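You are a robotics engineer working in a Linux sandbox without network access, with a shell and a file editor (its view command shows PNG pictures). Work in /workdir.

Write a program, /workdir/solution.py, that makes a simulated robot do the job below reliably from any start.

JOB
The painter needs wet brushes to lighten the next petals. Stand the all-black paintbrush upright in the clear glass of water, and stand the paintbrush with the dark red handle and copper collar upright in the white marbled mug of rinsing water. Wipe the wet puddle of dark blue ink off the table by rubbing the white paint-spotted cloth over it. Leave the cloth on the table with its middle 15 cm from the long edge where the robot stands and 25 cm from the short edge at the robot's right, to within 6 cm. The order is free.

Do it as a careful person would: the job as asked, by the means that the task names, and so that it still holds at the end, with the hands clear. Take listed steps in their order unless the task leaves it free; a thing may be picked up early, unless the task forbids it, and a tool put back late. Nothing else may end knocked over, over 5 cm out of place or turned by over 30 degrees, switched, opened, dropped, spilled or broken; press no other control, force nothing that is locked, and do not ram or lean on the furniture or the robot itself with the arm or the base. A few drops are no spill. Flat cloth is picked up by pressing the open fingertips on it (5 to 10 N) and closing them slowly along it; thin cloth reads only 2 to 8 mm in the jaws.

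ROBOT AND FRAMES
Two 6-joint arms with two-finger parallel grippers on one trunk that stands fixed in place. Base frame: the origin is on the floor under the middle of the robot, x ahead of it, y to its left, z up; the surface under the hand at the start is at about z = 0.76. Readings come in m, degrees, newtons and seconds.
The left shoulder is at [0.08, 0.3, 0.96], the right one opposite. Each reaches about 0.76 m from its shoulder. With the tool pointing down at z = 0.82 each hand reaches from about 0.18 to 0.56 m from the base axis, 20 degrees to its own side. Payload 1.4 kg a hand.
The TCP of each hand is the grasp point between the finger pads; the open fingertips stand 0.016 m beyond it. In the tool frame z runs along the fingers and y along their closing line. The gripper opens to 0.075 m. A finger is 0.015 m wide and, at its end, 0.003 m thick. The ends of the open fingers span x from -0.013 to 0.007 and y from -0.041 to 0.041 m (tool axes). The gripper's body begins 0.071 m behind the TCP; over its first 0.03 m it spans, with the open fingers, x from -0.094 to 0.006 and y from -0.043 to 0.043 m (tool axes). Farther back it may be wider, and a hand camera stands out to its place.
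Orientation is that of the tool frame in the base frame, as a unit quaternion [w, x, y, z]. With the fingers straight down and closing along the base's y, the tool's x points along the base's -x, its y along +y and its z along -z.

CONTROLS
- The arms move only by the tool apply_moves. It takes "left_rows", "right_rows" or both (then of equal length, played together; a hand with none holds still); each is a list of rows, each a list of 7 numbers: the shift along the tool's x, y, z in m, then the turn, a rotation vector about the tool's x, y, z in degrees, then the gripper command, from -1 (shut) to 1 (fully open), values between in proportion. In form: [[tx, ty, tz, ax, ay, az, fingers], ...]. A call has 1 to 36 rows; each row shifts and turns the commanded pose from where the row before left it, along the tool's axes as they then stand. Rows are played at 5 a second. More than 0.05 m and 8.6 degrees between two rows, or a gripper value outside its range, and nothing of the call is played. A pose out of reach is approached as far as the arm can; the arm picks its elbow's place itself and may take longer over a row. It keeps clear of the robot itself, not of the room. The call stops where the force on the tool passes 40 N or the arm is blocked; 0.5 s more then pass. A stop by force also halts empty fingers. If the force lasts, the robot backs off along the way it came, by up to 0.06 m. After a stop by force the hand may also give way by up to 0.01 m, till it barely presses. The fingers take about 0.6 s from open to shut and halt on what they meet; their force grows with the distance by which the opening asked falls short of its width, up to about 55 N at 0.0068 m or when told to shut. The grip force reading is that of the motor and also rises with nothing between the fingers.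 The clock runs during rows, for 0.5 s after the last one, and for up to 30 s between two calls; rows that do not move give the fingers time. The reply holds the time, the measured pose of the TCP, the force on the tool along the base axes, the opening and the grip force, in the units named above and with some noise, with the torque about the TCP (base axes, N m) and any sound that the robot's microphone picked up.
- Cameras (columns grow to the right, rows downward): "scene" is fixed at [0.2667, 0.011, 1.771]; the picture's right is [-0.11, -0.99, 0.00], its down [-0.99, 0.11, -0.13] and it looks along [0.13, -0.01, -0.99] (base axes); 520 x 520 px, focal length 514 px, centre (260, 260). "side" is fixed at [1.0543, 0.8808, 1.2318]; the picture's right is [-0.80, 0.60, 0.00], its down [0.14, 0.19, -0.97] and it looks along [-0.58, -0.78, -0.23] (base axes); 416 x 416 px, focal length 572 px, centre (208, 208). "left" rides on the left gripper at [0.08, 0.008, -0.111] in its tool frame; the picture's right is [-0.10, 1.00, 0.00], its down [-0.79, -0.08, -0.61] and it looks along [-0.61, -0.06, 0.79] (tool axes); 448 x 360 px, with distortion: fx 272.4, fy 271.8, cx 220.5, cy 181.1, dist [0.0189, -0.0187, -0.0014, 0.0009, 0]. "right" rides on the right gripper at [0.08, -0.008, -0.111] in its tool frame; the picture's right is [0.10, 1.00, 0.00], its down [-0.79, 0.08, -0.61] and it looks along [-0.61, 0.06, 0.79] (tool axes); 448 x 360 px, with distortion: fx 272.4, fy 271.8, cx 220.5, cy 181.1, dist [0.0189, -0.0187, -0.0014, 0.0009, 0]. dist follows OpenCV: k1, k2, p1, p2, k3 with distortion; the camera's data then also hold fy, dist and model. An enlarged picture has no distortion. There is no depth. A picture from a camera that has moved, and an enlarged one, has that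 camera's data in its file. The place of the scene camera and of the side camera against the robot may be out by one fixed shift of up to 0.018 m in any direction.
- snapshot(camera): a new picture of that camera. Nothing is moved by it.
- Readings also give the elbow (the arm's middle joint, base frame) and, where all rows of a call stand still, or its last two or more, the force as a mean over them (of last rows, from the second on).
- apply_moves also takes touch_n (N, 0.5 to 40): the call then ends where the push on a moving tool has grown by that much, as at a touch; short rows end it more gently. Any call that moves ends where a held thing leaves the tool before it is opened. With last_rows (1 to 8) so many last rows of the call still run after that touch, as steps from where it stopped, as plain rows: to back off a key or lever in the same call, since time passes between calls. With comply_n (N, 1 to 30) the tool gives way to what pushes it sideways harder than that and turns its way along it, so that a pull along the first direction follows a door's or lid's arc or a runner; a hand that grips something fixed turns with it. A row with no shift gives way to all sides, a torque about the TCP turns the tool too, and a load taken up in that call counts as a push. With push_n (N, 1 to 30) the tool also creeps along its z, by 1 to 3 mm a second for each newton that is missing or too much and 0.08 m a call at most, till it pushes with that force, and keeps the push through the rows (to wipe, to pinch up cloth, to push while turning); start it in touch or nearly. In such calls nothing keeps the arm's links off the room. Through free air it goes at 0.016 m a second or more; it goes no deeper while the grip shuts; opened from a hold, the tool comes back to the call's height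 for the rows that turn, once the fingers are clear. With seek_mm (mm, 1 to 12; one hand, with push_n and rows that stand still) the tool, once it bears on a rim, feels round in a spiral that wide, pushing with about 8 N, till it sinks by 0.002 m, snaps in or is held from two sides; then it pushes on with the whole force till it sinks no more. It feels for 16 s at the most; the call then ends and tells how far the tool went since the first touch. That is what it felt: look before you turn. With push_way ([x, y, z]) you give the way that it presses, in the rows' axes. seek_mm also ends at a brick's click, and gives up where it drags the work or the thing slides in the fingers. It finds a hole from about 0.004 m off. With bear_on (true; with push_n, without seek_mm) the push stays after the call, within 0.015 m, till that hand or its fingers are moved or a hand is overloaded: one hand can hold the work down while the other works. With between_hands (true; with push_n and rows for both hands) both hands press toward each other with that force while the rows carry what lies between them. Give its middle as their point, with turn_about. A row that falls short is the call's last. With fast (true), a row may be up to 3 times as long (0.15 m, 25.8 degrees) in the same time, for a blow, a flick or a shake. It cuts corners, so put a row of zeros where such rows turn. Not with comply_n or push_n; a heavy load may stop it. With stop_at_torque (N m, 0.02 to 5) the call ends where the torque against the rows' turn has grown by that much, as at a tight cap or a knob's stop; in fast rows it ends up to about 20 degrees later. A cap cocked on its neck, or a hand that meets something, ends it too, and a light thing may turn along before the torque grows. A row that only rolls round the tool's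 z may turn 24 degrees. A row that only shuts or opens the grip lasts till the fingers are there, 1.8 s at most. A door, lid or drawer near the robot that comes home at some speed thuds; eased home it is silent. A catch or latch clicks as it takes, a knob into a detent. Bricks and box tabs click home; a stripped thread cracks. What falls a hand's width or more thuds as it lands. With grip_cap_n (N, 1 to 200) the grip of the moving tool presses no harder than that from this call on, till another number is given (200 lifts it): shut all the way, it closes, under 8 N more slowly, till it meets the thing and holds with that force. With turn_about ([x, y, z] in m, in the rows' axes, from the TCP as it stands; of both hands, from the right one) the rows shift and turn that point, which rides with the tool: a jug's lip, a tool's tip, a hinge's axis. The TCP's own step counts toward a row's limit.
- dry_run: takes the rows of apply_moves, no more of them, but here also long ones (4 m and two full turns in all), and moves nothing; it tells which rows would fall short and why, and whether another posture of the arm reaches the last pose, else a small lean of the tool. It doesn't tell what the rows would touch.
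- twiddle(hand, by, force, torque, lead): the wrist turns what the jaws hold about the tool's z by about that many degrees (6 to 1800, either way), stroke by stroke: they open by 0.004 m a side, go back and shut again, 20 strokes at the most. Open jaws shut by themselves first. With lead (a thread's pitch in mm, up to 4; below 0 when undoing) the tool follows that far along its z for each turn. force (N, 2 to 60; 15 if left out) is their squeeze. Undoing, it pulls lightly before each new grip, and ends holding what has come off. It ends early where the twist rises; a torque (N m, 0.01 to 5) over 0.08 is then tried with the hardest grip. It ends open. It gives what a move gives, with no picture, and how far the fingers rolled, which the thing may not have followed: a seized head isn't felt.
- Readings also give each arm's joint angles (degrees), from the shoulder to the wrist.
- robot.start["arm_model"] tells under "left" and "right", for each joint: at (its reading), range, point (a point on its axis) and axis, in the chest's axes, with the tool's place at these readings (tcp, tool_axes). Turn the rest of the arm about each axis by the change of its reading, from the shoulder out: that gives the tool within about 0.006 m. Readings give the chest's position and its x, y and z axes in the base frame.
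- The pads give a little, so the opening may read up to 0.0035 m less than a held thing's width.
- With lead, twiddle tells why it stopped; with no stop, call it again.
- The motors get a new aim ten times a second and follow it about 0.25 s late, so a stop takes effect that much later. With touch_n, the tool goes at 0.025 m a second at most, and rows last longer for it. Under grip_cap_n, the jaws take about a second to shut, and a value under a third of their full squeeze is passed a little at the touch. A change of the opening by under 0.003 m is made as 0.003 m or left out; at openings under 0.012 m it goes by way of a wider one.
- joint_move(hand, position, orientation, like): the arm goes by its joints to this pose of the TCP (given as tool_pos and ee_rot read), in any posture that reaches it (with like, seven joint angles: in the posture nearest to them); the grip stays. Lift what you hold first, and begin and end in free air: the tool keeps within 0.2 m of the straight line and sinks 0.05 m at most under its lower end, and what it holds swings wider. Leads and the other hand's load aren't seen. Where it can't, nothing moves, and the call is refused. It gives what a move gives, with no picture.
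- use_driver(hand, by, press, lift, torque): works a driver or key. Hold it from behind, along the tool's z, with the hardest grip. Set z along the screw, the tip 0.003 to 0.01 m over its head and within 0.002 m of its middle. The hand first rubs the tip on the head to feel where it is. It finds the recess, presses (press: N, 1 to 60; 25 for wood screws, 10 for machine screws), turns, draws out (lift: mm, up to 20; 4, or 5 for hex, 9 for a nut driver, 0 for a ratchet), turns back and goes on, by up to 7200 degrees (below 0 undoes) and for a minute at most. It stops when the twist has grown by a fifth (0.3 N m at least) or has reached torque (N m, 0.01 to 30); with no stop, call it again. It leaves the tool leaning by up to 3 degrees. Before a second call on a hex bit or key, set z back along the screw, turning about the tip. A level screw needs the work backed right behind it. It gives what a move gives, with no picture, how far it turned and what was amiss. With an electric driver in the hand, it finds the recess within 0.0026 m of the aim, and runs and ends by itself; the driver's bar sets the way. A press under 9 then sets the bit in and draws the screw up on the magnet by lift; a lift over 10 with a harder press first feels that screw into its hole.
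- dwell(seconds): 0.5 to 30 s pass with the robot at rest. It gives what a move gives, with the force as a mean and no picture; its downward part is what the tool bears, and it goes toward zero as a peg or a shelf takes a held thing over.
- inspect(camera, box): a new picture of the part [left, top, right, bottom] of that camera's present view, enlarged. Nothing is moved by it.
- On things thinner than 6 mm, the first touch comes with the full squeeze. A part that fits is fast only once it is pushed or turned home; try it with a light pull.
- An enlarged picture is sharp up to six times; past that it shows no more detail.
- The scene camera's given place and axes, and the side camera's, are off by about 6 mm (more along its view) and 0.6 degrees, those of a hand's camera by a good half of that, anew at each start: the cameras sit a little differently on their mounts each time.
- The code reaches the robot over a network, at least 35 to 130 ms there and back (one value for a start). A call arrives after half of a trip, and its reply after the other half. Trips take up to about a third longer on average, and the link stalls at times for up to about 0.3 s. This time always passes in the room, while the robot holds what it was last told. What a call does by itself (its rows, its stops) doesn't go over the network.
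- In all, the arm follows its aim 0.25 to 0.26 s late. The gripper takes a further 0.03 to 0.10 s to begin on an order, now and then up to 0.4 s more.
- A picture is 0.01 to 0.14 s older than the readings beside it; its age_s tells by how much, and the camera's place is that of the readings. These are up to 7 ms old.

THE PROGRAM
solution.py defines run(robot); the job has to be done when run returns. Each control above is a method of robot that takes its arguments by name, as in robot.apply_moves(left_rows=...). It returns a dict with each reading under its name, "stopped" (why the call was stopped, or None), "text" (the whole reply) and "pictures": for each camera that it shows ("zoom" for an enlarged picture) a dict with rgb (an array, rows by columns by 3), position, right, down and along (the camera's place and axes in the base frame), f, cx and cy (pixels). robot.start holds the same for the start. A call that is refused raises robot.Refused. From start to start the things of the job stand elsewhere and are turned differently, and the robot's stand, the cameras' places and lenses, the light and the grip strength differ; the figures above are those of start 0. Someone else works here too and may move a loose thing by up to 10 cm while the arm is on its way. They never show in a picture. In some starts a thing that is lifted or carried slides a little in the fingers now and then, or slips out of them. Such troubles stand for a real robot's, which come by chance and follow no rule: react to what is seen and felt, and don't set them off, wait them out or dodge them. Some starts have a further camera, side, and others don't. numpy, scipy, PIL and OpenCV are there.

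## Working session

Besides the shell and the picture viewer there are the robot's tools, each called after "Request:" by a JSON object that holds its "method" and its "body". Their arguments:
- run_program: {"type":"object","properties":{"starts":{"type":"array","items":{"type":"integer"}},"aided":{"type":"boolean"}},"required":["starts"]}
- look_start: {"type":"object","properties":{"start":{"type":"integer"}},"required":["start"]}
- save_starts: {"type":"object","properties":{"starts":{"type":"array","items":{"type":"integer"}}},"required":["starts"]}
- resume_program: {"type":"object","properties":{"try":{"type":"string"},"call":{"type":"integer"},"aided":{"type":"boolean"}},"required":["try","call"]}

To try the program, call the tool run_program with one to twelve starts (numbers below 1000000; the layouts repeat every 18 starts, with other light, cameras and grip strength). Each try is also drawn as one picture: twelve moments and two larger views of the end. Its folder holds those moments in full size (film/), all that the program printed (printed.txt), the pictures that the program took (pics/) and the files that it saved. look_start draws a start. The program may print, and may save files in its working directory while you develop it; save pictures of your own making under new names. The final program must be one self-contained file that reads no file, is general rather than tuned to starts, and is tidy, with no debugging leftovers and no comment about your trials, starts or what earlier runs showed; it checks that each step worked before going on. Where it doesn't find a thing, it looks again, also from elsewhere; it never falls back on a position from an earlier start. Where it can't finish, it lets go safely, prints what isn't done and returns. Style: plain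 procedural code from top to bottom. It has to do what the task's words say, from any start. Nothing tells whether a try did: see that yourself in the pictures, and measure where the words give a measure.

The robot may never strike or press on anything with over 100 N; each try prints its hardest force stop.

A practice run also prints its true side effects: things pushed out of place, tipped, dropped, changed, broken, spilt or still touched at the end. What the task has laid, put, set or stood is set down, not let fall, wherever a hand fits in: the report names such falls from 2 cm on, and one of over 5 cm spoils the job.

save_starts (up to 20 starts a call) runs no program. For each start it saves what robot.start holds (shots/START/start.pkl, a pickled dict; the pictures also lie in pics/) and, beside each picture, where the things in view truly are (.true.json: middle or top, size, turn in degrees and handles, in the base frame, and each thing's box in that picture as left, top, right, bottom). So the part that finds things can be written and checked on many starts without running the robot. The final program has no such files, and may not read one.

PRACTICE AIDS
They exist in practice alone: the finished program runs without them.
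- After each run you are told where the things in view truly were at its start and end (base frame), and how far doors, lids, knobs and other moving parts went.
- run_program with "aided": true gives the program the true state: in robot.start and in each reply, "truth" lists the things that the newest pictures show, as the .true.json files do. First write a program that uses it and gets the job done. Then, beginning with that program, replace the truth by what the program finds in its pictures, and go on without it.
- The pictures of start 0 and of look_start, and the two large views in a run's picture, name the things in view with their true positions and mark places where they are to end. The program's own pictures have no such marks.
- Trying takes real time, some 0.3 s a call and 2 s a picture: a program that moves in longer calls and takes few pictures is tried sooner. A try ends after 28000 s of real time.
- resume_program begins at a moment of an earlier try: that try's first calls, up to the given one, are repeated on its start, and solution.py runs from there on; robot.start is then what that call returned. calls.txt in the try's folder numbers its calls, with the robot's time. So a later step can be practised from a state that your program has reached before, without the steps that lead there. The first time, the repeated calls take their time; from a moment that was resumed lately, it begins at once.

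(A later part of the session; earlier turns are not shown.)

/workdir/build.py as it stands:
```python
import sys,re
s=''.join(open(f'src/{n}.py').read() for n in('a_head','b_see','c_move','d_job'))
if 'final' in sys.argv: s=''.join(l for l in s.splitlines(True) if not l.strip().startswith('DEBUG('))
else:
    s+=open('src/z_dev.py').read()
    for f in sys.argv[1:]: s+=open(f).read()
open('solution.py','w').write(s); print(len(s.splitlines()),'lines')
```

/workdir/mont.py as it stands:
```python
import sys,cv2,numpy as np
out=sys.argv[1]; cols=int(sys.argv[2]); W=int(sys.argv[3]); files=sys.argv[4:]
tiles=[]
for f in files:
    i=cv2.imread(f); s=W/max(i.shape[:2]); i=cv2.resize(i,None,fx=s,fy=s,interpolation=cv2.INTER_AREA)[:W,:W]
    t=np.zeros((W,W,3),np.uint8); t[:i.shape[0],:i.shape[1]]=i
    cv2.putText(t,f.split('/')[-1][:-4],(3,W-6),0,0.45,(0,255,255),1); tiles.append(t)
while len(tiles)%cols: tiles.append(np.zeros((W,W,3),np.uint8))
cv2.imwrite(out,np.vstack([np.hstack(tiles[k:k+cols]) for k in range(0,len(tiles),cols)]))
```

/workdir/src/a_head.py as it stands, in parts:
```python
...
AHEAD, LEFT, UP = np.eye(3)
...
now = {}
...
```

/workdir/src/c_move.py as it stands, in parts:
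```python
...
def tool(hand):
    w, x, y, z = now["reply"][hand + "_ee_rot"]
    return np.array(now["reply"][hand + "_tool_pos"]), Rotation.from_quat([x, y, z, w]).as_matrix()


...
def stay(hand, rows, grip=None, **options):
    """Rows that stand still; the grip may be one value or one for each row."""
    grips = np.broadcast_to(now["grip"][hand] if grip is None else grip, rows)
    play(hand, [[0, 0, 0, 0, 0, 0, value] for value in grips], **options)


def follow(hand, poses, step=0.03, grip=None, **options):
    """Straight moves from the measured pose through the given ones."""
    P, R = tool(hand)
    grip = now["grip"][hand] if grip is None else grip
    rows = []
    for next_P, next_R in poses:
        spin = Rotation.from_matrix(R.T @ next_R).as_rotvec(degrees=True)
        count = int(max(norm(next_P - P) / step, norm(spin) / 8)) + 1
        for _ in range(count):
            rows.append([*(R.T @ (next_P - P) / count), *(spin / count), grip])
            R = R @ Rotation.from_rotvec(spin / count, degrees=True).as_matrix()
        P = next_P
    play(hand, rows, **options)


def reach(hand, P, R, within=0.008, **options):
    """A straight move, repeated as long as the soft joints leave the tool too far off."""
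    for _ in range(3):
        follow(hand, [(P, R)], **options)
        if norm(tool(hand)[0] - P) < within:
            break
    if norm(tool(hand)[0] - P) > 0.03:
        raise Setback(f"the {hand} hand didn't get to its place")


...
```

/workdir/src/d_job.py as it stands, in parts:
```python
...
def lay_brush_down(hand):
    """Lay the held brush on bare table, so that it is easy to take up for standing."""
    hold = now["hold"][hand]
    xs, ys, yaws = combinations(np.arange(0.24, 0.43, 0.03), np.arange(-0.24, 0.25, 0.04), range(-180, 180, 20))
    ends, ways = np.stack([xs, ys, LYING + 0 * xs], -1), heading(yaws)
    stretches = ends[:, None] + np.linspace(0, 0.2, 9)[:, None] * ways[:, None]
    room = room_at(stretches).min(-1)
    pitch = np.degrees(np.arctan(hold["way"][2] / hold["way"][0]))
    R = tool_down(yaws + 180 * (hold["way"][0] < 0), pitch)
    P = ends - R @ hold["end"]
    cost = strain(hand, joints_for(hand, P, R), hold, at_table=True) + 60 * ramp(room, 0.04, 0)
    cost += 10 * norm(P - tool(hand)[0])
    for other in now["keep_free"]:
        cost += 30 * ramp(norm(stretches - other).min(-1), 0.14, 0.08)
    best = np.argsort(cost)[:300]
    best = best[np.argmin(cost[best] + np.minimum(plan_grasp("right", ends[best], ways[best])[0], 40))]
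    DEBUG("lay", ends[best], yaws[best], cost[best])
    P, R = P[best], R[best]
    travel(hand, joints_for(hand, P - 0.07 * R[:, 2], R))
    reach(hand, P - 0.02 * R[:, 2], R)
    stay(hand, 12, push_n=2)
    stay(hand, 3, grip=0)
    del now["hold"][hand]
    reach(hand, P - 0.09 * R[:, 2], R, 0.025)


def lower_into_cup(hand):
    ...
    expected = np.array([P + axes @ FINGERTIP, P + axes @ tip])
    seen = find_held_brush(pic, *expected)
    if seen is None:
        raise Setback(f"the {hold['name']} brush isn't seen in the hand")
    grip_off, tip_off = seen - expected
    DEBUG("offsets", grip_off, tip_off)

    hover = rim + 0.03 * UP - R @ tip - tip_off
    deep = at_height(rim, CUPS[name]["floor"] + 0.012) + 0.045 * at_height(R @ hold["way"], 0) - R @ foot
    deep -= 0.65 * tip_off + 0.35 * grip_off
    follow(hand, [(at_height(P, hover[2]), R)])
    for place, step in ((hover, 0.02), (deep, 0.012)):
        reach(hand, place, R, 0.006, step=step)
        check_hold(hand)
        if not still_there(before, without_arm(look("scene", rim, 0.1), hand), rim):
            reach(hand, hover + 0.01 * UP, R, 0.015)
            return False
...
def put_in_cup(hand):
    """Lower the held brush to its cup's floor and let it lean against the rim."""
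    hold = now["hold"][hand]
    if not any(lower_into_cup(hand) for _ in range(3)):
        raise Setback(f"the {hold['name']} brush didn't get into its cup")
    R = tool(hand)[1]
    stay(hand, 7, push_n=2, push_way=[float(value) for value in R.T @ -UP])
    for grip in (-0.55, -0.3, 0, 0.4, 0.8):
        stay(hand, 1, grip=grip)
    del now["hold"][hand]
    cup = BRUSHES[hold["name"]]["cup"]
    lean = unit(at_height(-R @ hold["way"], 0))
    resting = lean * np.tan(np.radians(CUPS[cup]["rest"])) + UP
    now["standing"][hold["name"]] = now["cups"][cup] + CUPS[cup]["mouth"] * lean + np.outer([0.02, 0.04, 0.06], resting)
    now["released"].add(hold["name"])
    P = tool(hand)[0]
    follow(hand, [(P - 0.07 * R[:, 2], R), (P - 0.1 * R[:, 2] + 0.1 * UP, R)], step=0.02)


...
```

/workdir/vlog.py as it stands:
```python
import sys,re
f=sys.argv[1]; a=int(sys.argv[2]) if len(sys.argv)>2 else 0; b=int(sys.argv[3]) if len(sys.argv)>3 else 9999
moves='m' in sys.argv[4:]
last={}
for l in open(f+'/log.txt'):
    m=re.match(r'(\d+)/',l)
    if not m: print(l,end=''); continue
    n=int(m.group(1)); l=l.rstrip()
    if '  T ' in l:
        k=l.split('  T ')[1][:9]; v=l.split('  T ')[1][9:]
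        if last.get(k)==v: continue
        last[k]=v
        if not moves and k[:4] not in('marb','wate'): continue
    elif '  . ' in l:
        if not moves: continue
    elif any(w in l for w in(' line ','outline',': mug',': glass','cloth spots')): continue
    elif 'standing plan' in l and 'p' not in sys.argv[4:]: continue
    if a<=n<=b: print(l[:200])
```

```bash
cd /workdir && python3 vlog.py runs/014_start4 0 30 m | grep -v -e 'T water' -e 'T blot' -e 'T black'; sed -n 1,30p runs/014_start4/log.txt | grep -v '  T' | cut -c1-600 | head -12
```

```text
1/67.0:   . r 14 (push_n push_way) [0.521 0.149 0.903] (3 3.7 2.8) 0.0047 [51 49 0 84 -26 116 -7]
1/67.0:   T dark red  (0.537 0.147 0.853) 112 168
1/67.0:   T marbled m (0.531 0.137 0.807) 73 0
1/70.4: clock: 70.4
left_tool_pos: [0.2134, 0.5666, 0.9907]
left_ee_rot: [0.062, -0.498, 0.865, 0.031]
left_ft_force: [1.5, 3.2, 1.7]
left_mean force: [1.8, 2.99, 1.1]
left_ft_torque: [-0.03, 0.01, 0.01]
left_grip_width: 0.075
left_finger_force: 0.1
left_joint angles: [-60.3, 10.1, 0.0, 90.3, 71.7, 89.4, -0.4]
left_elbow: [0.093, 0.358, 1.2201]
right_tool_pos: [0.5206, 0.1494, 0.9033]
right_ee_rot: [0.607, -0.265, 0.748, 0.046]
right_ft_force: [3.0, 3.7, 2.8]
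right_mean force: [-1.1, -0.5, 3.81]
right_ft_torque: [-0.1, 0.11, 0.03]
right_grip_width: 0.0047
right_finger_force: 28.7
right_joint angles: [51.4, 49.3, 0.0, 83.7, -26.2, 116.5, -7.4]
right_elbow: [0.1969, -0.128, 1.1317]
right joints allow a turn about the tool's z of: [120.0, -110.0]
chest position: [-0.0, -0.0001, 0.9599]
chest axes: [[1.0, 0.0, 0.0], [0.0, 1.0, 0.0], [0.0, 0.0, 1.0]] (stopped text clock left_tool_pos left_ee_rot left_ft_force left_mean force left_ft_torque left_grip_width left_finger_force left_joint angles left_elbow right_tool_pos right_ee_rot right_ft_force right_mean force right_ft_torque right_grip_width right_finger_force right_joint angles right_elbow right joints allow a turn about the tool's z of chest position chest axes truth pictures)
2/70.4:   . r 1 () [0.521 0.149 0.903] (0.1 -0.1 0.7) 0.0047 [51 49 0 84 -26 116 -7]
3/71.2:   . r 1 () [0.52 0.149 0.904] (-0.1 -0.1 -0.2) 0.0047 [51 49 0 84 -26 116 -7]
3/71.2:   T dark red  (0.536 0.147 0.853) 112 168
4/71.9:   . r 1 () [0.52 0.148 0.905] (0.4 0.2 -0.9) 0.0047 [51 49 0 83 -24 116 -7]
4/71.9:   T dark red  (0.536 0.146 0.853) 112 168
5/72.7:   . r 1 () [0.518 0.146 0.9] (-1.3 -0.1 -1.1) 0.0168 [51 49 0 83 -23 116 -7]
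5/72.7:   T dark red  (0.53 0.15 0.854) 136 148
6/73.7:   . r 1 () [0.518 0.146 0.899] (-0.2 0.1 -1.8) 0.0257 [51 49 0 83 -23 116 -7]
6/73.7:   T dark red  (0.53 0.15 0.854) 131 147
7/74.6:   . r 1 () [0.517 0.145 0.898] (-0.9 -0.2 -1.3) 0.0377 [51 49 0 83 -22 116 -7]
7/74.6:   T dark red  (0.528 0.15 0.853) 110 147
8/75.6:   . r 1 () [0.517 0.145 0.898] (-0.2 -0.3 -1.4) 0.0527 [51 49 0 83 -22 116 -7]
8/75.6:   T dark red  (0.528 0.15 0.853) 111 147
9/76.6:   . r 1 () [0.517 0.145 0.897] (0 -1 -1.6) 0.0678 [51 49 0 83 -22 116 -7]
10/77.5:   . r 10 () [0.43 0.105 1.02] (0.7 0.6 -2.8) 0.0678 [57 21 0 102 -14 122 -6]
1/67.0:   . r 14 (push_n push_way) [0.521 0.149 0.903] (3 3.7 2.8) 0.0047 [51 49 0 84 -26 116 -7] 
1/70.4: clock: 70.4
left_tool_pos: [0.2134, 0.5666, 0.9907]
left_ee_rot: [0.062, -0.498, 0.865, 0.031]
left_ft_force: [1.5, 3.2, 1.7]
left_mean force: [1.8, 2.99, 1.1]
left_ft_torque: [-0.03, 0.01, 0.01]
left_grip_width: 0.075
left_finger_force: 0.1
left_joint angles: [-60.3, 10.1, 0.0, 90.3, 71.7, 89.4, -0.4]
left_elbow: [0.093, 0.358, 1.2201]
right_tool_pos: [0.5206, 0.1494, 0.9033]
```

```bash
cd /workdir && python3 - <<'E'
p='src/c_move.py'; s=open(p).read()
s=s.replace('''def follow(hand, poses''','''def lift_a_little(hand, height, grip=None):
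    P, R = tool(hand)
    follow(hand, [(P + height * UP, R)], grip=grip)


def follow(hand, poses''')
# keep definitions in reading order
a=s.index('def lift_a_little'); b=s.index('def follow(hand, poses'); blk=s[a:b]; s=s[:a]+s[b:]
s=s.replace('def reach(hand, P, R',blk+'def reach(hand, P, R')
open(p,'w').write(s)
p='src/d_job.py'; s=open(p).read()
old=s[s.index('    stay(hand, 7, push_n=2, push_way'):s.index('    del now["hold"][hand]\n    cup =')]
new='''    stay(hand, 16, push_n=1.5, push_way=[float(value) for value in R.T @ -UP])
    # Take the push off the soft joints, or the hand would sink onto the rim as it opens.
    touch = tool(hand)[0][2]
    for _ in range(6):
        if tool(hand)[0][2] < touch + 0.001:
            lift_a_little(hand, 0.007)
    stay(hand, 1, grip=-0.55)
    for grip in (-0.3, 0, 0.4, 0.8):
        lift_a_little(hand, 0.004, grip)
'''
s=s.replace(old,new)
s=s.replace('CUPS[name]["floor"] + 0.012)','CUPS[name]["floor"] + 0.02)')
open(p,'w').write(s)
E
python3 build.py
```

```text
1191 lines
```

Request:
{"method": "run_program", "body": {"starts": [10,11,12,13,14,15,16,17], "aided": true}}

```text
start 10: the program ran to its end; ended at 241 s after 118 calls; force stops 0; side effects: none; picture: runs/015_start10/film.png
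truly, at the start (base frame, m): black round brush middle [0.376, 0.12, 0.764], turned -90.0 degrees; water glass middle [0.565, -0.204, 0.806], turned -152.0 degrees; dark red round brush middle [0.421, 0.05, 0.764], turned -90.0 degrees; marbled mug middle [0.73, -0.052, 0.807], turned -33.0 degrees; blotting cloth middle [0.413, -0.222, 0.763], its own corners [[0.321, -0.143, 0.763], [0.334, -0.31, 0.763], [0.5, -0.299, 0.766], [0.488, -0.133, 0.763]], 100% lying open; white table top [0.775, 0.3, 0.76], turned -90.0 degrees; brush tuft middle [0.476, 0.12, 0.764], turned to -0.0 degrees (shut 0.0, open 75.0); blue grey paint pan middle [0.594, 0.25, 0.766], turned -101.0 degrees; burnt sienna paint pan middle [0.601, 0.288, 0.766], turned -101.0 degrees; lamp black paint pan middle [0.587, 0.212, 0.766], turned -101.0 degrees; sap green paint pan middle [0.608, 0.326, 0.766], turned -101.0 degrees; turquoise paint pan middle [0.616, 0.364, 0.766], turned -101.0 degrees; folding palette middle [0.624, 0.303, 0.766], turned -101.0 degrees; rose paint pan middle [0.632, 0.243, 0.766], turned -101.0 degrees; scarlet paint pan middle [0.64, 0.281, 0.766], turned -101.0 degrees; violet paint pan middle [0.625, 0.205, 0.766], turned -101.0 degrees
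truly, at the end (base frame, m): black round brush middle [0.596, -0.223, 0.859], turned 125.0 degrees; water glass middle [0.565, -0.204, 0.806], turned -152.0 degrees; dark red round brush middle [0.732, -0.019, 0.854], turned 134.0 degrees; marbled mug middle [0.73, -0.052, 0.807], turned -32.0 degrees; blotting cloth middle [0.431, -0.199, 0.765], its own corners [[0.353, -0.114, 0.763], [0.352, -0.281, 0.763], [0.519, -0.273, 0.766], [0.486, -0.111, 0.763]], 92% lying open; white table top [0.775, 0.3, 0.76], turned -90.0 degrees
truly, parts that move: brush tuft turns from 0 (shut) to 75 (open) degrees: -0 at the start, -0 to 0.1 on the way, -0 at the end; brush tuft turns from 0 (shut) to 75 (open) degrees: 0 at the start, 0 to 0 on the way, 0 at the end; brush tuft turns from 0 (shut) to 75 (open) degrees: -0 at the start, -0 to -0 on the way, -0 at the end; brush tuft turns from 0 (shut) to 75 (open) degrees: 0 at the start, 0 to 0 on the way, 0 at the end; brush tuft turns from 0 (shut) to 75 (open) degrees: -0 at the start, -0 to -0 on the way, -0 at the end; brush tuft turns from 0 (shut) to 75 (open) degrees: 0.1 at the start, 0.1 to 0.1 on the way, 0.1 at the end; brush tuft turns from 0 (shut) to 75 (open) degrees: 0.1 at the start, 0.1 to 0.1 on the way, 0.1 at the end; brush tuft turns from 0 (shut) to 75 (open) degrees: 0.1 at the start, 0.1 to 0.1 on the way, 0.1 at the end

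start 11: the program ran to its end; ended at 226 s after 125 calls; force stops 0; side effects: none; picture: runs/015_start11/film.png
truly, at the start (base frame, m): black round brush middle [0.376, 0.12, 0.764], turned -90.0 degrees; water glass middle [0.681, -0.07, 0.806], turned -84.0 degrees; dark red round brush middle [0.421, 0.05, 0.764], turned -90.0 degrees; marbled mug middle [0.653, 0.066, 0.807], turned -79.0 degrees; blotting cloth middle [0.413, -0.222, 0.763], its own corners [[0.321, -0.143, 0.763], [0.334, -0.31, 0.763], [0.5, -0.299, 0.766], [0.488, -0.133, 0.763]], 100% lying open; white table top [0.775, 0.3, 0.76], turned -90.0 degrees; brush tuft middle [0.476, 0.12, 0.764], turned to -0.0 degrees (shut 0.0, open 75.0); blue grey paint pan middle [0.594, 0.25, 0.766], turned -101.0 degrees; burnt sienna paint pan middle [0.601, 0.288, 0.766], turned -101.0 degrees; lamp black paint pan middle [0.587, 0.212, 0.766], turned -101.0 degrees; sap green paint pan middle [0.608, 0.326, 0.766], turned -101.0 degrees; turquoise paint pan middle [0.616, 0.364, 0.766], turned -101.0 degrees; folding palette middle [0.624, 0.303, 0.766], turned -101.0 degrees; rose paint pan middle [0.632, 0.243, 0.766], turned -101.0 degrees; scarlet paint pan middle [0.64, 0.281, 0.766], turned -101.0 degrees; violet paint pan middle [0.625, 0.205, 0.766], turned -101.0 degrees
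truly, at the end (base frame, m): black round brush middle [0.713, -0.087, 0.859], turned 121.0 degrees; water glass middle [0.681, -0.07, 0.806], turned -84.0 degrees; dark red round brush middle [0.677, 0.074, 0.852], turned 97.0 degrees; marbled mug middle [0.653, 0.065, 0.807], turned -78.0 degrees; blotting cloth middle [0.427, -0.207, 0.766], its own corners [[0.346, -0.125, 0.763], [0.352, -0.292, 0.763], [0.517, -0.271, 0.766], [0.489, -0.131, 0.763]], 90% lying open; white table top [0.775, 0.3, 0.76], turned -90.0 degrees
truly, parts that move: brush tuft turns from 0 (shut) to 75 (open) degrees: -0 at the start, -0 to -0 on the way, -0 at the end; brush tuft turns from 0 (shut) to 75 (open) degrees: 0 at the start, 0 to 0 on the way, 0 at the end; brush tuft turns from 0 (shut) to 75 (open) degrees: -0 at the start, -0 to -0 on the way, -0 at the end; brush tuft turns from 0 (shut) to 75 (open) degrees: 0 at the start, 0 to 0 on the way, 0 at the end; brush tuft turns from 0 (shut) to 75 (open) degrees: -0 at the start, -0 to -0 on the way, -0 at the end; brush tuft turns from 0 (shut) to 75 (open) degrees: -0 at the start, -0 to -0 on the way, -0 at the end; brush tuft turns from 0 (shut) to 75 (open) degrees: -0.1 at the start, -0.1 to -0.1 on the way, -0.1 at the end; brush tuft turns from 0 (shut) to 75 (open) degrees: -0.1 at the start, -0.1 to -0.1 on the way, -0.1 at the end

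start 12: the program ran to its end; ended at 230 s after 127 calls; force stops 0; side effects: none; picture: runs/015_start12/film.png
truly, at the start (base frame, m): black round brush middle [0.326, 0.12, 0.764], turned -90.0 degrees; water glass middle [0.58, -0.154, 0.806], turned -123.0 degrees; dark red round brush middle [0.371, 0.05, 0.764], turned -90.0 degrees; marbled mug middle [0.542, 0.077, 0.807], turned -21.0 degrees; blotting cloth middle [0.363, -0.222, 0.763], its own corners [[0.271, -0.143, 0.763], [0.284, -0.31, 0.763], [0.45, -0.299, 0.766], [0.438, -0.133, 0.763]], 100% lying open; burnt sienna paint pan middle [0.551, 0.288, 0.766], turned -101.0 degrees; blue grey paint pan middle [0.544, 0.25, 0.766], turned -101.0 degrees; sap green paint pan middle [0.558, 0.326, 0.766], turned -101.0 degrees; lamp black paint pan middle [0.537, 0.212, 0.766], turned -101.0 degrees; folding palette middle [0.574, 0.303, 0.766], turned -101.0 degrees; turquoise paint pan middle [0.566, 0.364, 0.766], turned -101.0 degrees; brush tuft middle [0.426, 0.12, 0.764], turned to -0.0 degrees (shut 0.0, open 75.0); scarlet paint pan middle [0.59, 0.281, 0.766], turned -101.0 degrees; rose paint pan middle [0.582, 0.243, 0.766], turned -101.0 degrees; orange paint pan middle [0.597, 0.319, 0.766], turned -101.0 degrees; ultramarine paint pan middle [0.573, 0.401, 0.766], turned -101.0 degrees
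truly, at the end (base frame, m): black round brush middle [0.613, -0.168, 0.859], turned 70.0 degrees; water glass middle [0.58, -0.154, 0.806], turned -123.0 degrees; dark red round brush middle [0.553, 0.095, 0.853], turned 129.0 degrees; marbled mug middle [0.542, 0.077, 0.807], turned -20.0 degrees; blotting cloth middle [0.379, -0.201, 0.764], its own corners [[0.29, -0.118, 0.763], [0.303, -0.284, 0.763], [0.467, -0.278, 0.766], [0.447, -0.119, 0.763]], 95% lying open; eraser middle [0.58, 0.57, 0.766], turned -20.0 degrees; ultramarine paint pan middle [0.573, 0.401, 0.766], turned -101.0 degrees
truly, parts that move: brush tuft turns from 0 (shut) to 75 (open) degrees: -0 at the start, -0.1 to 33.2 on the way, 0.3 at the end; brush tuft turns from 0 (shut) to 75 (open) degrees: 0 at the start, 0 to 0 on the way, 0 at the end; brush tuft turns from 0 (shut) to 75 (open) degrees: -0 at the start, -0 to -0 on the way, -0 at the end; brush tuft turns from 0 (shut) to 75 (open) degrees: 0 at the start, 0 to 0 on the way, 0 at the end; brush tuft turns from 0 (shut) to 75 (open) degrees: 0 at the start, 0 to 0 on the way, 0 at the end; brush tuft turns from 0 (shut) to 75 (open) degrees: -0 at the start, -0 to -0 on the way, -0 at the end; brush tuft turns from 0 (shut) to 75 (open) degrees: -0.1 at the start, -0.1 to -0.1 on the way, -0.1 at the end; palette lid turns from 0 (shut) to 180 (open) degrees: 180 at the start, 180 to 180 on the way, 180 at the end

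start 13: the program ran to its end; ended at 227 s after 117 calls; force stops 0; side effects: none; picture: runs/015_start13/film.png
truly, at the start (base frame, m): black round brush middle [0.326, 0.07, 0.764], turned -90.0 degrees; water glass middle [0.678, -0.09, 0.806], turned -148.0 degrees; dark red round brush middle [0.371, 0.0, 0.764], turned -90.0 degrees; marbled mug middle [0.531, 0.046, 0.807], turned 86.0 degrees; blotting cloth middle [0.363, -0.272, 0.763], its own corners [[0.271, -0.193, 0.763], [0.284, -0.36, 0.763], [0.45, -0.349, 0.766], [0.438, -0.183, 0.763]], 100% lying open; white table top [0.725, 0.25, 0.76], turned -90.0 degrees; sap green paint pan middle [0.558, 0.276, 0.766], turned -101.0 degrees; burnt sienna paint pan middle [0.551, 0.238, 0.766], turned -101.0 degrees; turquoise paint pan middle [0.566, 0.314, 0.766], turned -101.0 degrees; blue grey paint pan middle [0.544, 0.2, 0.766], turned -101.0 degrees; ultramarine paint pan middle [0.573, 0.351, 0.766], turned -101.0 degrees; folding palette middle [0.574, 0.253, 0.766], turned -101.0 degrees; lamp black paint pan middle [0.537, 0.162, 0.766], turned -101.0 degrees; orange paint pan middle [0.597, 0.269, 0.766], turned -101.0 degrees; scarlet paint pan middle [0.59, 0.231, 0.766], turned -101.0 degrees; yellow ochre paint pan middle [0.604, 0.306, 0.766], turned -101.0 degrees
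truly, at the end (base frame, m): black round brush middle [0.69, -0.124, 0.858], turned 133.0 degrees; water glass middle [0.678, -0.09, 0.806], turned -148.0 degrees; dark red round brush middle [0.557, 0.039, 0.853], turned 151.0 degrees; marbled mug middle [0.531, 0.046, 0.807], turned 86.0 degrees; blotting cloth middle [0.381, -0.248, 0.769], its own corners [[0.297, -0.169, 0.763], [0.325, -0.331, 0.763], [0.474, -0.312, 0.765], [0.424, -0.173, 0.763]], 77% lying open; white table top [0.725, 0.25, 0.76], turned -90.0 degrees; eraser middle [0.58, 0.52, 0.766], turned -20.0 degrees; graphite pencil middle [0.59, 0.595, 0.764], turned 4.0 degrees
truly, parts that move: brush tuft turns from 0 (shut) to 75 (open) degrees: 0 at the start, 0 to 0 on the way, 0 at the end; brush tuft turns from 0 (shut) to 75 (open) degrees: -0 at the start, -0 to -0 on the way, -0 at the end; brush tuft turns from 0 (shut) to 75 (open) degrees: -0.1 at the start, -0.1 to -0.1 on the way, -0.1 at the end; brush tuft turns from 0 (shut) to 75 (open) degrees: -0.1 at the start, -0.1 to -0.1 on the way, -0.1 at the end; brush tuft turns from 0 (shut) to 75 (open) degrees: -0.1 at the start, -0.1 to -0.1 on the way, -0.1 at the end; brush tuft turns from 0 (shut) to 75 (open) degrees: -0.1 at the start, -0.1 to -0.1 on the way, -0.1 at the end; brush tuft turns from 0 (shut) to 75 (open) degrees: -0.1 at the start, -0.1 to -0.1 on the way, -0.1 at the end; brush tuft turns from 0 (shut) to 75 (open) degrees: -0.1 at the start, -0.1 to -0.1 on the way, -0.1 at the end

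start 14: the program ran to its end; ended at 227 s after 120 calls; force stops 0; side effects: none; picture: runs/015_start14/film.png
truly, at the start (base frame, m): black round brush middle [0.326, 0.12, 0.764], turned -90.0 degrees; water glass middle [0.668, -0.065, 0.806], turned -85.0 degrees; dark red round brush middle [0.371, 0.05, 0.764], turned -90.0 degrees; marbled mug middle [0.555, 0.07, 0.807], turned -39.0 degrees; blotting cloth middle [0.363, -0.222, 0.763], its own corners [[0.271, -0.143, 0.763], [0.284, -0.31, 0.763], [0.45, -0.299, 0.766], [0.438, -0.133, 0.763]], 100% lying open; white table top [0.725, 0.3, 0.76], turned -90.0 degrees; blue grey paint pan middle [0.544, 0.25, 0.766], turned -101.0 degrees; burnt sienna paint pan middle [0.551, 0.288, 0.766], turned -101.0 degrees; lamp black paint pan middle [0.537, 0.212, 0.766], turned -101.0 degrees; sap green paint pan middle [0.558, 0.326, 0.766], turned -101.0 degrees; folding palette middle [0.574, 0.303, 0.766], turned -101.0 degrees; turquoise paint pan middle [0.566, 0.364, 0.766], turned -101.0 degrees; brush tuft middle [0.426, 0.12, 0.764], turned to -0.0 degrees (shut 0.0, open 75.0); rose paint pan middle [0.582, 0.243, 0.766], turned -101.0 degrees; scarlet paint pan middle [0.59, 0.281, 0.766], turned -101.0 degrees; violet paint pan middle [0.575, 0.205, 0.766], turned -101.0 degrees
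truly, at the end (base frame, m): black round brush middle [0.704, -0.067, 0.858], turned 103.0 degrees; water glass middle [0.669, -0.065, 0.806], turned -84.0 degrees; dark red round brush middle [0.558, 0.104, 0.853], turned 129.0 degrees; marbled mug middle [0.555, 0.071, 0.807], turned -41.0 degrees; blotting cloth middle [0.378, -0.203, 0.769], its own corners [[0.299, -0.109, 0.763], [0.316, -0.272, 0.764], [0.474, -0.263, 0.772], [0.442, -0.178, 0.763]], 69% lying open; white table top [0.725, 0.3, 0.76], turned -90.0 degrees; eraser middle [0.58, 0.57, 0.766], turned -20.0 degrees; graphite pencil middle [0.59, 0.645, 0.764], turned 4.0 degrees; ultramarine paint pan middle [0.573, 0.401, 0.766], turned -101.0 degrees
truly, parts that move: brush tuft turns from 0 (shut) to 75 (open) degrees: -0 at the start, -0 to -0 on the way, -0 at the end; brush tuft turns from 0 (shut) to 75 (open) degrees: 0 at the start, 0 to 0 on the way, 0 at the end; brush tuft turns from 0 (shut) to 75 (open) degrees: -0 at the start, -0 to -0 on the way, -0 at the end; brush tuft turns from 0 (shut) to 75 (open) degrees: -0 at the start, -0 to -0 on the way, -0 at the end; brush tuft turns from 0 (shut) to 75 (open) degrees: -0 at the start, -0 to -0 on the way, -0 at the end; brush tuft turns from 0 (shut) to 75 (open) degrees: -0 at the start, -0 to -0 on the way, -0 at the end; brush tuft turns from 0 (shut) to 75 (open) degrees: 0.1 at the start, 0.1 to 0.1 on the way, 0.1 at the end; brush tuft turns from 0 (shut) to 75 (open) degrees: 0.1 at the start, 0.1 to 0.1 on the way, 0.1 at the end

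start 15: the program ran to its end; ended at 225 s after 124 calls; force stops 0; side effects: none; picture: runs/015_start15/film.png
truly, at the start (base frame, m): black round brush middle [0.276, 0.07, 0.764], turned -90.0 degrees; water glass middle [0.523, -0.243, 0.806], turned 90.0 degrees; dark red round brush middle [0.321, 0.0, 0.764], turned -90.0 degrees; marbled mug middle [0.483, 0.067, 0.807], turned -173.0 degrees; blotting cloth middle [0.313, -0.272, 0.763], its own corners [[0.221, -0.193, 0.763], [0.234, -0.36, 0.763], [0.4, -0.349, 0.766], [0.388, -0.183, 0.763]], 100% lying open; white table top [0.675, 0.25, 0.76], turned -90.0 degrees; sap green paint pan middle [0.508, 0.276, 0.766], turned -101.0 degrees; turquoise paint pan middle [0.516, 0.314, 0.766], turned -101.0 degrees; burnt sienna paint pan middle [0.501, 0.238, 0.766], turned -101.0 degrees; ultramarine paint pan middle [0.523, 0.351, 0.766], turned -101.0 degrees; folding palette middle [0.524, 0.253, 0.766], turned -101.0 degrees; blue grey paint pan middle [0.494, 0.2, 0.766], turned -101.0 degrees; orange paint pan middle [0.547, 0.269, 0.766], turned -101.0 degrees; yellow ochre paint pan middle [0.554, 0.306, 0.766], turned -101.0 degrees; scarlet paint pan middle [0.54, 0.231, 0.766], turned -101.0 degrees; lamp black paint pan middle [0.487, 0.162, 0.766], turned -101.0 degrees
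truly, at the end (base frame, m): black round brush middle [0.553, -0.222, 0.858], turned 108.0 degrees; water glass middle [0.523, -0.243, 0.806], turned 90.0 degrees; dark red round brush middle [0.526, 0.076, 0.853], turned 136.0 degrees; marbled mug middle [0.483, 0.067, 0.807], turned -173.0 degrees; blotting cloth middle [0.325, -0.241, 0.769], its own corners [[0.235, -0.209, 0.766], [0.241, -0.29, 0.763], [0.406, -0.309, 0.767], [0.359, -0.159, 0.763]], 69% lying open; white table top [0.675, 0.25, 0.76], turned -90.0 degrees; eraser middle [0.53, 0.52, 0.766], turned -20.0 degrees; ultramarine paint pan middle [0.523, 0.351, 0.766], turned -101.0 degrees
truly, parts that move: brush tuft turns from 0 (shut) to 75 (open) degrees: 0 at the start, -0.1 to 7.6 on the way, -0 at the end; brush tuft turns from 0 (shut) to 75 (open) degrees: 0 at the start, 0 to 0 on the way, 0 at the end; brush tuft turns from 0 (shut) to 75 (open) degrees: -0 at the start, -0 to -0 on the way, -0 at the end; brush tuft turns from 0 (shut) to 75 (open) degrees: 0 at the start, 0 to 0 on the way, 0 at the end; brush tuft turns from 0 (shut) to 75 (open) degrees: 0 at the start, 0 to 0 on the way, 0 at the end; brush tuft turns from 0 (shut) to 75 (open) degrees: -0 at the start, -0 to -0 on the way, -0 at the end; brush tuft turns from 0 (shut) to 75 (open) degrees: -0.1 at the start, -0.1 to -0.1 on the way, -0.1 at the end; brush tuft turns from 0 (shut) to 75 (open) degrees: -0.1 at the start, -0.1 to -0.1 on the way, -0.1 at the end

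start 16: the program ran to its end; ended at 227 s after 117 calls; force stops 0; side effects: none; picture: runs/015_start16/film.png
truly, at the start (base frame, m): black round brush middle [0.326, 0.12, 0.764], turned -90.0 degrees; water glass middle [0.548, -0.187, 0.806], turned 134.0 degrees; dark red round brush middle [0.371, 0.05, 0.764], turned -90.0 degrees; marbled mug middle [0.592, 0.019, 0.807], turned -40.0 degrees; blotting cloth middle [0.363, -0.222, 0.763], its own corners [[0.271, -0.143, 0.763], [0.284, -0.31, 0.763], [0.45, -0.299, 0.766], [0.438, -0.133, 0.763]], 100% lying open; white table top [0.725, 0.3, 0.76], turned -90.0 degrees; burnt sienna paint pan middle [0.551, 0.288, 0.766], turned -101.0 degrees; blue grey paint pan middle [0.544, 0.25, 0.766], turned -101.0 degrees; sap green paint pan middle [0.558, 0.326, 0.766], turned -101.0 degrees; lamp black paint pan middle [0.537, 0.212, 0.766], turned -101.0 degrees; folding palette middle [0.574, 0.303, 0.766], turned -101.0 degrees; turquoise paint pan middle [0.566, 0.364, 0.766], turned -101.0 degrees; brush tuft middle [0.426, 0.12, 0.764], turned to -0.0 degrees (shut 0.0, open 75.0); scarlet paint pan middle [0.59, 0.281, 0.766], turned -101.0 degrees; rose paint pan middle [0.582, 0.243, 0.766], turned -101.0 degrees; orange paint pan middle [0.597, 0.319, 0.766], turned -101.0 degrees
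truly, at the end (base frame, m): black round brush middle [0.577, -0.209, 0.859], turned 81.0 degrees; water glass middle [0.548, -0.187, 0.806], turned 134.0 degrees; dark red round brush middle [0.608, 0.031, 0.853], turned 118.0 degrees; marbled mug middle [0.592, 0.019, 0.807], turned -39.0 degrees; blotting cloth middle [0.377, -0.203, 0.767], its own corners [[0.282, -0.162, 0.764], [0.299, -0.275, 0.763], [0.465, -0.269, 0.766], [0.424, -0.113, 0.763]], 80% lying open; white table top [0.725, 0.3, 0.76], turned -90.0 degrees; eraser middle [0.58, 0.57, 0.766], turned -20.0 degrees
truly, parts that move: brush tuft turns from 0 (shut) to 75 (open) degrees: -0 at the start, -0 to -0 on the way, -0 at the end; brush tuft turns from 0 (shut) to 75 (open) degrees: 0 at the start, 0 to 0 on the way, 0 at the end; brush tuft turns from 0 (shut) to 75 (open) degrees: -0 at the start, -0 to -0 on the way, -0 at the end; brush tuft turns from 0 (shut) to 75 (open) degrees: -0 at the start, -0 to -0 on the way, -0 at the end; brush tuft turns from 0 (shut) to 75 (open) degrees: -0 at the start, -0 to -0 on the way, -0 at the end; brush tuft turns from 0 (shut) to 75 (open) degrees: -0 at the start, -0 to -0 on the way, -0 at the end; brush tuft turns from 0 (shut) to 75 (open) degrees: -0.1 at the start, -0.1 to -0.1 on the way, -0.1 at the end; brush tuft turns from 0 (shut) to 75 (open) degrees: 0 at the start, 0 to 0 on the way, 0 at the end

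start 17: the program ran to its end; ended at 254 s after 133 calls; force stops 0; side effects: none; picture: runs/015_start17/film.png
truly, at the start (base frame, m): black round brush middle [0.376, 0.12, 0.764], turned -90.0 degrees; water glass middle [0.544, -0.072, 0.806], turned 112.0 degrees; dark red round brush middle [0.421, 0.05, 0.764], turned -90.0 degrees; marbled mug middle [0.623, 0.042, 0.807], turned 179.0 degrees; blotting cloth middle [0.413, -0.222, 0.763], its own corners [[0.321, -0.143, 0.763], [0.334, -0.31, 0.763], [0.5, -0.299, 0.766], [0.488, -0.133, 0.763]], 100% lying open; white table top [0.775, 0.3, 0.76], turned -90.0 degrees; brush tuft middle [0.476, 0.12, 0.764], turned to -0.0 degrees (shut 0.0, open 75.0); blue grey paint pan middle [0.594, 0.25, 0.766], turned -101.0 degrees; burnt sienna paint pan middle [0.601, 0.288, 0.766], turned -101.0 degrees; lamp black paint pan middle [0.587, 0.212, 0.766], turned -101.0 degrees; sap green paint pan middle [0.608, 0.326, 0.766], turned -101.0 degrees; turquoise paint pan middle [0.616, 0.364, 0.766], turned -101.0 degrees; folding palette middle [0.624, 0.303, 0.766], turned -101.0 degrees; rose paint pan middle [0.632, 0.243, 0.766], turned -101.0 degrees; scarlet paint pan middle [0.64, 0.281, 0.766], turned -101.0 degrees; violet paint pan middle [0.625, 0.205, 0.766], turned -101.0 degrees
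truly, at the end (base frame, m): black round brush middle [0.543, -0.108, 0.859], turned 138.0 degrees; water glass middle [0.544, -0.072, 0.806], turned 112.0 degrees; dark red round brush middle [0.647, 0.069, 0.853], turned 134.0 degrees; marbled mug middle [0.623, 0.042, 0.807], turned 179.0 degrees; blotting cloth middle [0.426, -0.202, 0.766], its own corners [[0.338, -0.122, 0.763], [0.358, -0.288, 0.763], [0.522, -0.265, 0.766], [0.479, -0.123, 0.763]], 89% lying open; white table top [0.775, 0.3, 0.76], turned -90.0 degrees
truly, parts that move: brush tuft turns from 0 (shut) to 75 (open) degrees: -0 at the start, -8.4 to -0 on the way, -8.4 at the end; brush tuft turns from 0 (shut) to 75 (open) degrees: 0 at the start, 0 to 0 on the way, 0 at the end; brush tuft turns from 0 (shut) to 75 (open) degrees: -0 at the start, -0 to -0 on the way, -0 at the end; brush tuft turns from 0 (shut) to 75 (open) degrees: 0 at the start, 0 to 0 on the way, 0 at the end; brush tuft turns from 0 (shut) to 75 (open) degrees: 0 at the start, 0 to 0 on the way, 0 at the end; brush tuft turns from 0 (shut) to 75 (open) degrees: -0 at the start, -0 to -0 on the way, -0 at the end; brush tuft turns from 0 (shut) to 75 (open) degrees: 0.1 at the start, 0.1 to 0.1 on the way, 0.1 at the end; brush tuft turns from 0 (shut) to 75 (open) degrees: 0.1 at the start, 0.1 to 0.1 on the way, 0.1 at the end
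```

```bash
cd /workdir && cat > summ.py <<'E'
import sys,re,glob,numpy as np
for d in sorted(glob.glob(sys.argv[1]+'*'),key=lambda d:int(d.split('start')[1])):
    L=open(d+'/log.txt').read().splitlines()
    print('==',d,[l.split('JOB ')[1] for l in L if 'JOB' in l],[l[:60] for l in L if 'PRINT' in l])
    last={}; ev=[]
    for l in L:
        m=re.match(r'(\d+)/.*  T (marbled m|water gla) \((.*)\) (\S+) (\S+)',l)
        if m:
            v=(m.group(3),m.group(4),m.group(5))
            if m.group(2) in last and last[m.group(2)]!=v: ev.append(f"{m.group(1)}:{m.group(2)[:5]}{v}")
            last[m.group(2)]=v
    if ev: print('   ',' '.join(ev)[:400].replace("'",""))
    f=lambda key,n:[' '.join(l.split(key)[1].split()[:n]) for l in L if key in l]
    print('    held',f(': held ',1),'off',[np.round(np.array(re.findall(r'\[(.*?)\]',l)[1].split(),float)[:2]*1000).astype(int).tolist() for l in L if 'offsets' in l],'still',[l.split()[-1] for l in L if ': still' in l],'pinch',f('pinch ',1),'st',[l.split()[3] for l in L if ': standing' in l and 'plan' not in l],'plan',[l.split(']')[1].split()[2] for l in L if 'pick plan' in l])
E
python3 summ.py runs/015
```

```text
== runs/015_start10 ['red', 'ink', 'black'] []
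    33:marbl(0.73 -0.052 0.807, -32, 0)
    held ['0.927', '0.903'] off [[-2, 1], [-8, 2]] still ['0.967', '1.01', '1.04', '1.12'] pinch ['0.0066'] st ['0.997', '0.993', '0.997'] plan ['19.3', '3.71']
== runs/015_start11 ['red', 'ink', 'black'] []
    35:marbl(0.654 0.066 0.808, -79, 1) 36:marbl(0.654 0.066 0.808, -78, 1) 37:marbl(0.654 0.065 0.808, -78, 0) 38:marbl(0.653 0.065 0.807, -78, 0)
    held ['0.868', '0.851'] off [[-16, 5], [-19, 4]] still ['0.919', '0.676', '0.988', '0.982'] pinch ['0.0068'] st ['0.999', '1', '0.999'] plan ['23.8', '3.37']
== runs/015_start12 ['red', 'ink', 'black'] []
    32:marbl(0.542 0.078 0.808, -21, 1) 33:marbl(0.542 0.077 0.807, -21, 0) 35:marbl(0.543 0.078 0.808, -20, 1) 37:marbl(0.543 0.077 0.808, -20, 1) 38:marbl(0.542 0.077 0.807, -20, 0)
    held ['0.889', '0.905'] off [[-11, 2], [-3, 5]] still ['0.959', '0.615', '1.02', '1.01'] pinch ['0.0099'] st ['0.995', '0.984', '0.996'] plan ['12.2', '8.44']
== runs/015_start13 ['red', 'ink', 'black'] []
    held ['0.882', '0.872'] off [[0, 9], [2, 11]] still ['0.962', '0.757', '1.08', '1.05'] pinch ['0.0064'] st ['0.997', '1', '0.998'] plan ['18.4', '10.3']
== runs/015_start14 ['red', 'ink', 'black'] []
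    34:marbl(0.556 0.071 0.808, -39, 1) 36:marbl(0.556 0.072 0.808, -41, 2) 39:marbl(0.555 0.071 0.807, -41, 0) 100:water(0.669 -0.065 0.806, -84, 0)
    held ['0.86', '0.86'] off [[4, -16], [-11, -12]] still ['0.922', '0.585', '0.986', '0.993'] pinch ['0.0045'] st ['0.999', '1', '0.999'] plan ['14.9', '9.84']
== runs/015_start15 ['red', 'ink', 'black'] []
    held ['0.897', '0.878'] off [[-4, 9], [-1, 14]] still ['0.837', '0.781', '1.03', '1.01'] pinch ['0.0086'] st ['0.996', '0.977', '0.988'] plan ['31', '33']
== runs/015_start16 ['red', 'ink', 'black'] []
    32:marbl(0.592 0.019 0.807, -39, 0)
    held ['0.914', '0.891'] off [[-5, 0], [-7, 6]] still ['0.985', '0.8', '1.01', '1.04'] pinch ['0.0081'] st ['0.998', '1', '0.998'] plan ['14.1', '8.84']
== runs/015_start17 ['red', 'ink', 'black'] []
    held ['0.917', '0.934'] off [[-2, 0], [1, 0]] still ['0.975', '1.02', '0.998', '1.01'] pinch ['0.0067'] st ['0.999', '1', '0.999'] plan ['19', '12.1']
```

```bash
cd /workdir && python3 mont.py tmp/m.png 4 320 $(for s in 10 11 12 13 14 15 16 17; do ls runs/015_start$s/pics/*_scene.png | tail -1; done)
```

```text
(no output)
```

View /workdir/tmp/m.png

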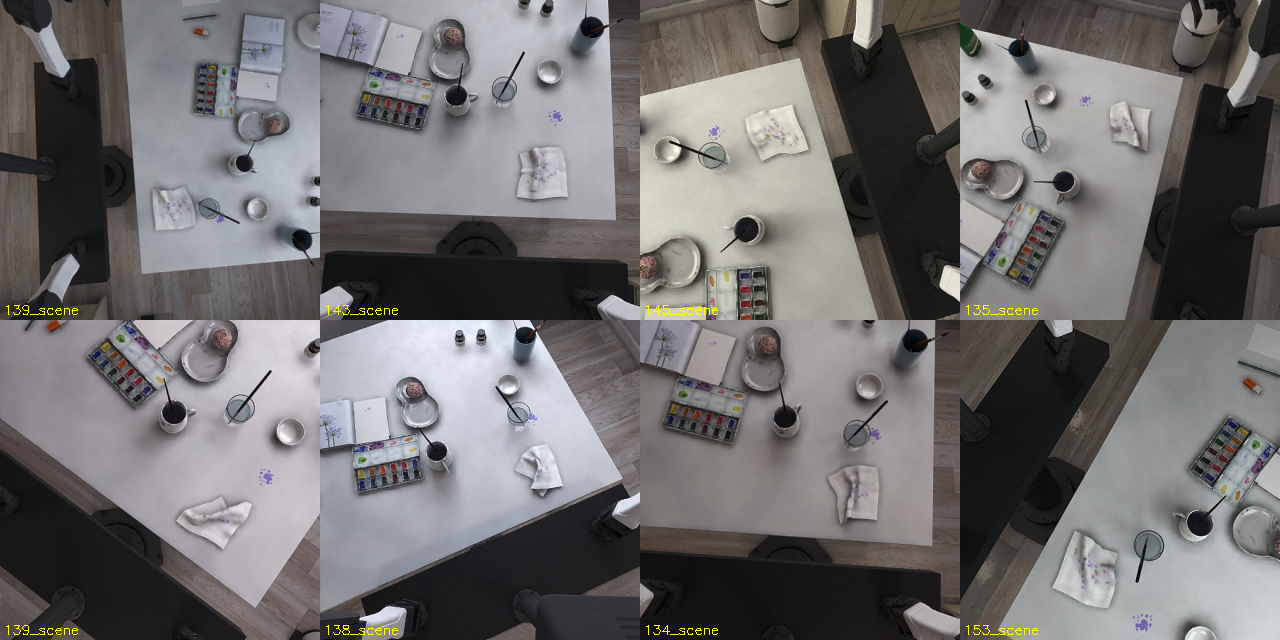

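```bash
cd /workdir && python3 vlog.py runs/015_start14 26 47 m | cut -c1-130; python3 vlog.py runs/015_start12 27 38 m | cut -c1-130
```

```text
26/52.3:   . r 5 () [0.304 0.0695 0.882] (0.1 0.7 -2.1) 0.0048 [66 36 0 81 61 101 -106]
26/52.3:   T dark red  (0.349 0.054 0.856) -96 91
27/53.9:   . r 22 () [0.414 0.204 1.02] (-3.8 -13.4 -2.6) 0.0048 [68 58 0 32 37 148 17]
27/53.9:   T dark red  (0.434 0.184 0.965) 104 155
28/59.1:   . r 1 () [0.412 0.204 0.999] (-3 -10.9 -3.7) 0.0048 [68 58 0 38 34 148 16]
28/59.1:   T dark red  (0.433 0.182 0.941) 104 153
29/60.0: cup [-0.001 0 0]
29/60.0: held 0.86 0.893 0.985 0.01412 0.09268 0.018 -4.5 0.01332
29/60.0: offsets [0.008733 -0.01699 0] [0.003568 -0.01609 0]
30/60.0:   . r 1 () [0.411 0.205 1.04] (-2.6 -10.8 -2.2) 0.0048 [68 59 0 27 40 148 16]
30/60.0:   T dark red  (0.433 0.186 0.983) 103 156
31/61.0:   . r 8 () [0.544 0.147 1.02] (-0.3 0.3 -0.7) 0.0048 [53 64 0 23 30 136 3]
31/61.0:   T dark red  (0.561 0.126 0.96) 104 154
32/63.3:   . r 1 () [0.546 0.146 1.02] (-4.2 -4.5 -1.1) 0.0048 [53 65 0 21 32 136 3]
32/63.3:   T dark red  (0.563 0.126 0.964) 105 154
33/64.0: still 0.729 5.41e+05 0.922
34/64.0:   . r 10 () [0.541 0.126 0.901] (-0.5 1.2 0.8) 0.0048 [52 58 0 63 -2 136 2]
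34/64.0:   T dark red  (0.558 0.103 0.846) 105 152
34/64.0:   T marbled m (0.556 0.071 0.808) -39 1
35/66.8: still 0.458 3.26e+05 0.585
36/66.8:   . r 16 (push_n push_way) [0.543 0.127 0.899] (-0.8 -0.2 3.9) 0.0048 [52 58 0 64 -5 136 2]
36/66.8:   T dark red  (0.56 0.103 0.846) 109 152
36/66.8:   T marbled m (0.556 0.072 0.808) -41 2
37/70.6:   . r 1 () [0.543 0.127 0.899] (0.3 1.1 2) 0.0048 [52 58 0 64 -5 136 2]
38/71.4:   . r 1 () [0.544 0.127 0.9] (0.5 0.9 -0.6) 0.0048 [52 58 0 64 -5 136 2]
39/72.2:   . r 1 () [0.541 0.128 0.896] (-1.8 -1.9 0.4) 0.0168 [52 58 0 64 -4 135 3]
39/72.2:   T dark red  (0.558 0.103 0.849) 124 151
39/72.2:   T marbled m (0.555 0.071 0.807) -41 0
40/73.2:   . r 1 () [0.541 0.129 0.894] (-1 -0.3 0.4) 0.0258 [52 58 0 64 -4 135 3]
40/73.2:   T dark red  (0.558 0.103 0.85) 125 151
41/74.5:   . r 1 () [0.541 0.129 0.894] (-0.3 0.5 -0.7) 0.0378 [52 58 0 64 -4 135 3]
41/74.5:   T dark red  (0.558 0.103 0.85) 126 150
42/75.2:   . r 1 () [0.54 0.128 0.894] (-0.7 -1.1 -1.4) 0.0529 [52 58 0 64 -2 135 3]
42/75.2:   T dark red  (0.558 0.103 0.851) 127 150
43/76.0:   . r 1 () [0.539 0.127 0.893] (-0.2 0.1 -1.7) 0.0678 [52 58 0 64 -2 135 3]
43/76.0:   T dark red  (0.558 0.104 0.852) 128 149
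44/77.3:   . r 10 () [0.449 0.122 1.03] (0.7 -0.4 -2.8) 0.0678 [60 38 0 68 18 143 9]
44/77.3:   T dark red  (0.558 0.104 0.853) 129 147
46/80.9:   . r 3 () [0.449 0.122 1.03] (1.1 0.3 -1.8) 0.0678 [60 38 0 68 18 143 9]
47/82.0:   . r 2 () [0.448 0.122 1.07] (-0.4 -3.6 -5.3) 0.0678 [60 38 0 59 26 143 9]
27/60.2:   . r 1 () [0.617 -0.0049 1.01] (3.1 0.2 2.3) 0.0051 [20 48 0 50 25 56 -8]
27/60.2:   T dark red  (0.613 -0.001 0.959) 142 156
28/61.0:   T dark red  (0.612 -0.001 0.959) 142 156
28/61.0: cup [-0.001 0.001 0]
28/61.0: held 0.889 0.92 0.988 0.02267 0.08146 -0.02 12 0.01254
28/61.0: offsets [-0.009814 0.0165 0] [-0.01063 0.001824 0]
29/61.0:   . r 1 () [0.618 -0.0062 1.02] (-10.1 -3.5 -3.3) 0.0051 [20 48 0 46 28 56 -8]
29/61.0:   T dark red  (0.611 -0.002 0.969) 142 156
30/62.0:   . r 6 () [0.571 0.1 1.03] (-8.8 -5.9 -2.8) 0.0051 [32 50 0 44 25 66 -1]
30/62.0:   T dark red  (0.566 0.101 0.97) 143 156
31/63.8: still 0.623 4.7e+05 0.959
32/63.8:   . r 11 () [0.552 0.0929 0.902] (3 1.5 1.2) 0.0051 [32 47 0 77 -4 66 -1]
32/63.8:   T dark red  (0.554 0.088 0.846) 142 154
32/63.8:   T marbled m (0.542 0.078 0.808) -21 1
33/66.6:   . r 1 () [0.551 0.0904 0.903] (9.7 7.3 -0.1) 0.0051 [32 47 0 78 -6 66 -1]
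33/66.6:   T dark red  (0.553 0.087 0.847) 142 154
33/66.6:   T marbled m (0.542 0.077 0.807) -21 0
34/67.4: still 0.351 3.52e+05 0.615
35/67.4:   . r 16 (push_n push_way) [0.552 0.0912 0.9] (-0.7 -0.4 5) 0.0049 [32 47 0 80 -10 65 -1]
35/67.4:   T dark red  (0.555 0.087 0.846) 138 153
35/67.4:   T marbled m (0.543 0.078 0.808) -20 1
36/71.3:   . r 1 () [0.552 0.0911 0.9] (-1.2 0.5 1.9) 0.0049 [32 47 0 80 -10 65 -1]
36/71.3:   T dark red  (0.555 0.087 0.846) 137 153
37/72.0:   . r 1 () [0.552 0.091 0.901] (-2.9 -0.4 0.8) 0.0049 [32 47 0 80 -10 65 -1]
37/72.0:   T dark red  (0.554 0.087 0.846) 137 153
37/72.0:   T marbled m (0.543 0.077 0.808) -20 1
38/72.8:   . r 1 () [0.553 0.0888 0.898] (0.8 0.8 1.2) 0.017 [32 47 0 80 -9 66 -1]
38/72.8:   T dark red  (0.553 0.088 0.848) 139 153
38/72.8:   T marbled m (0.542 0.077 0.807) -20 0
```

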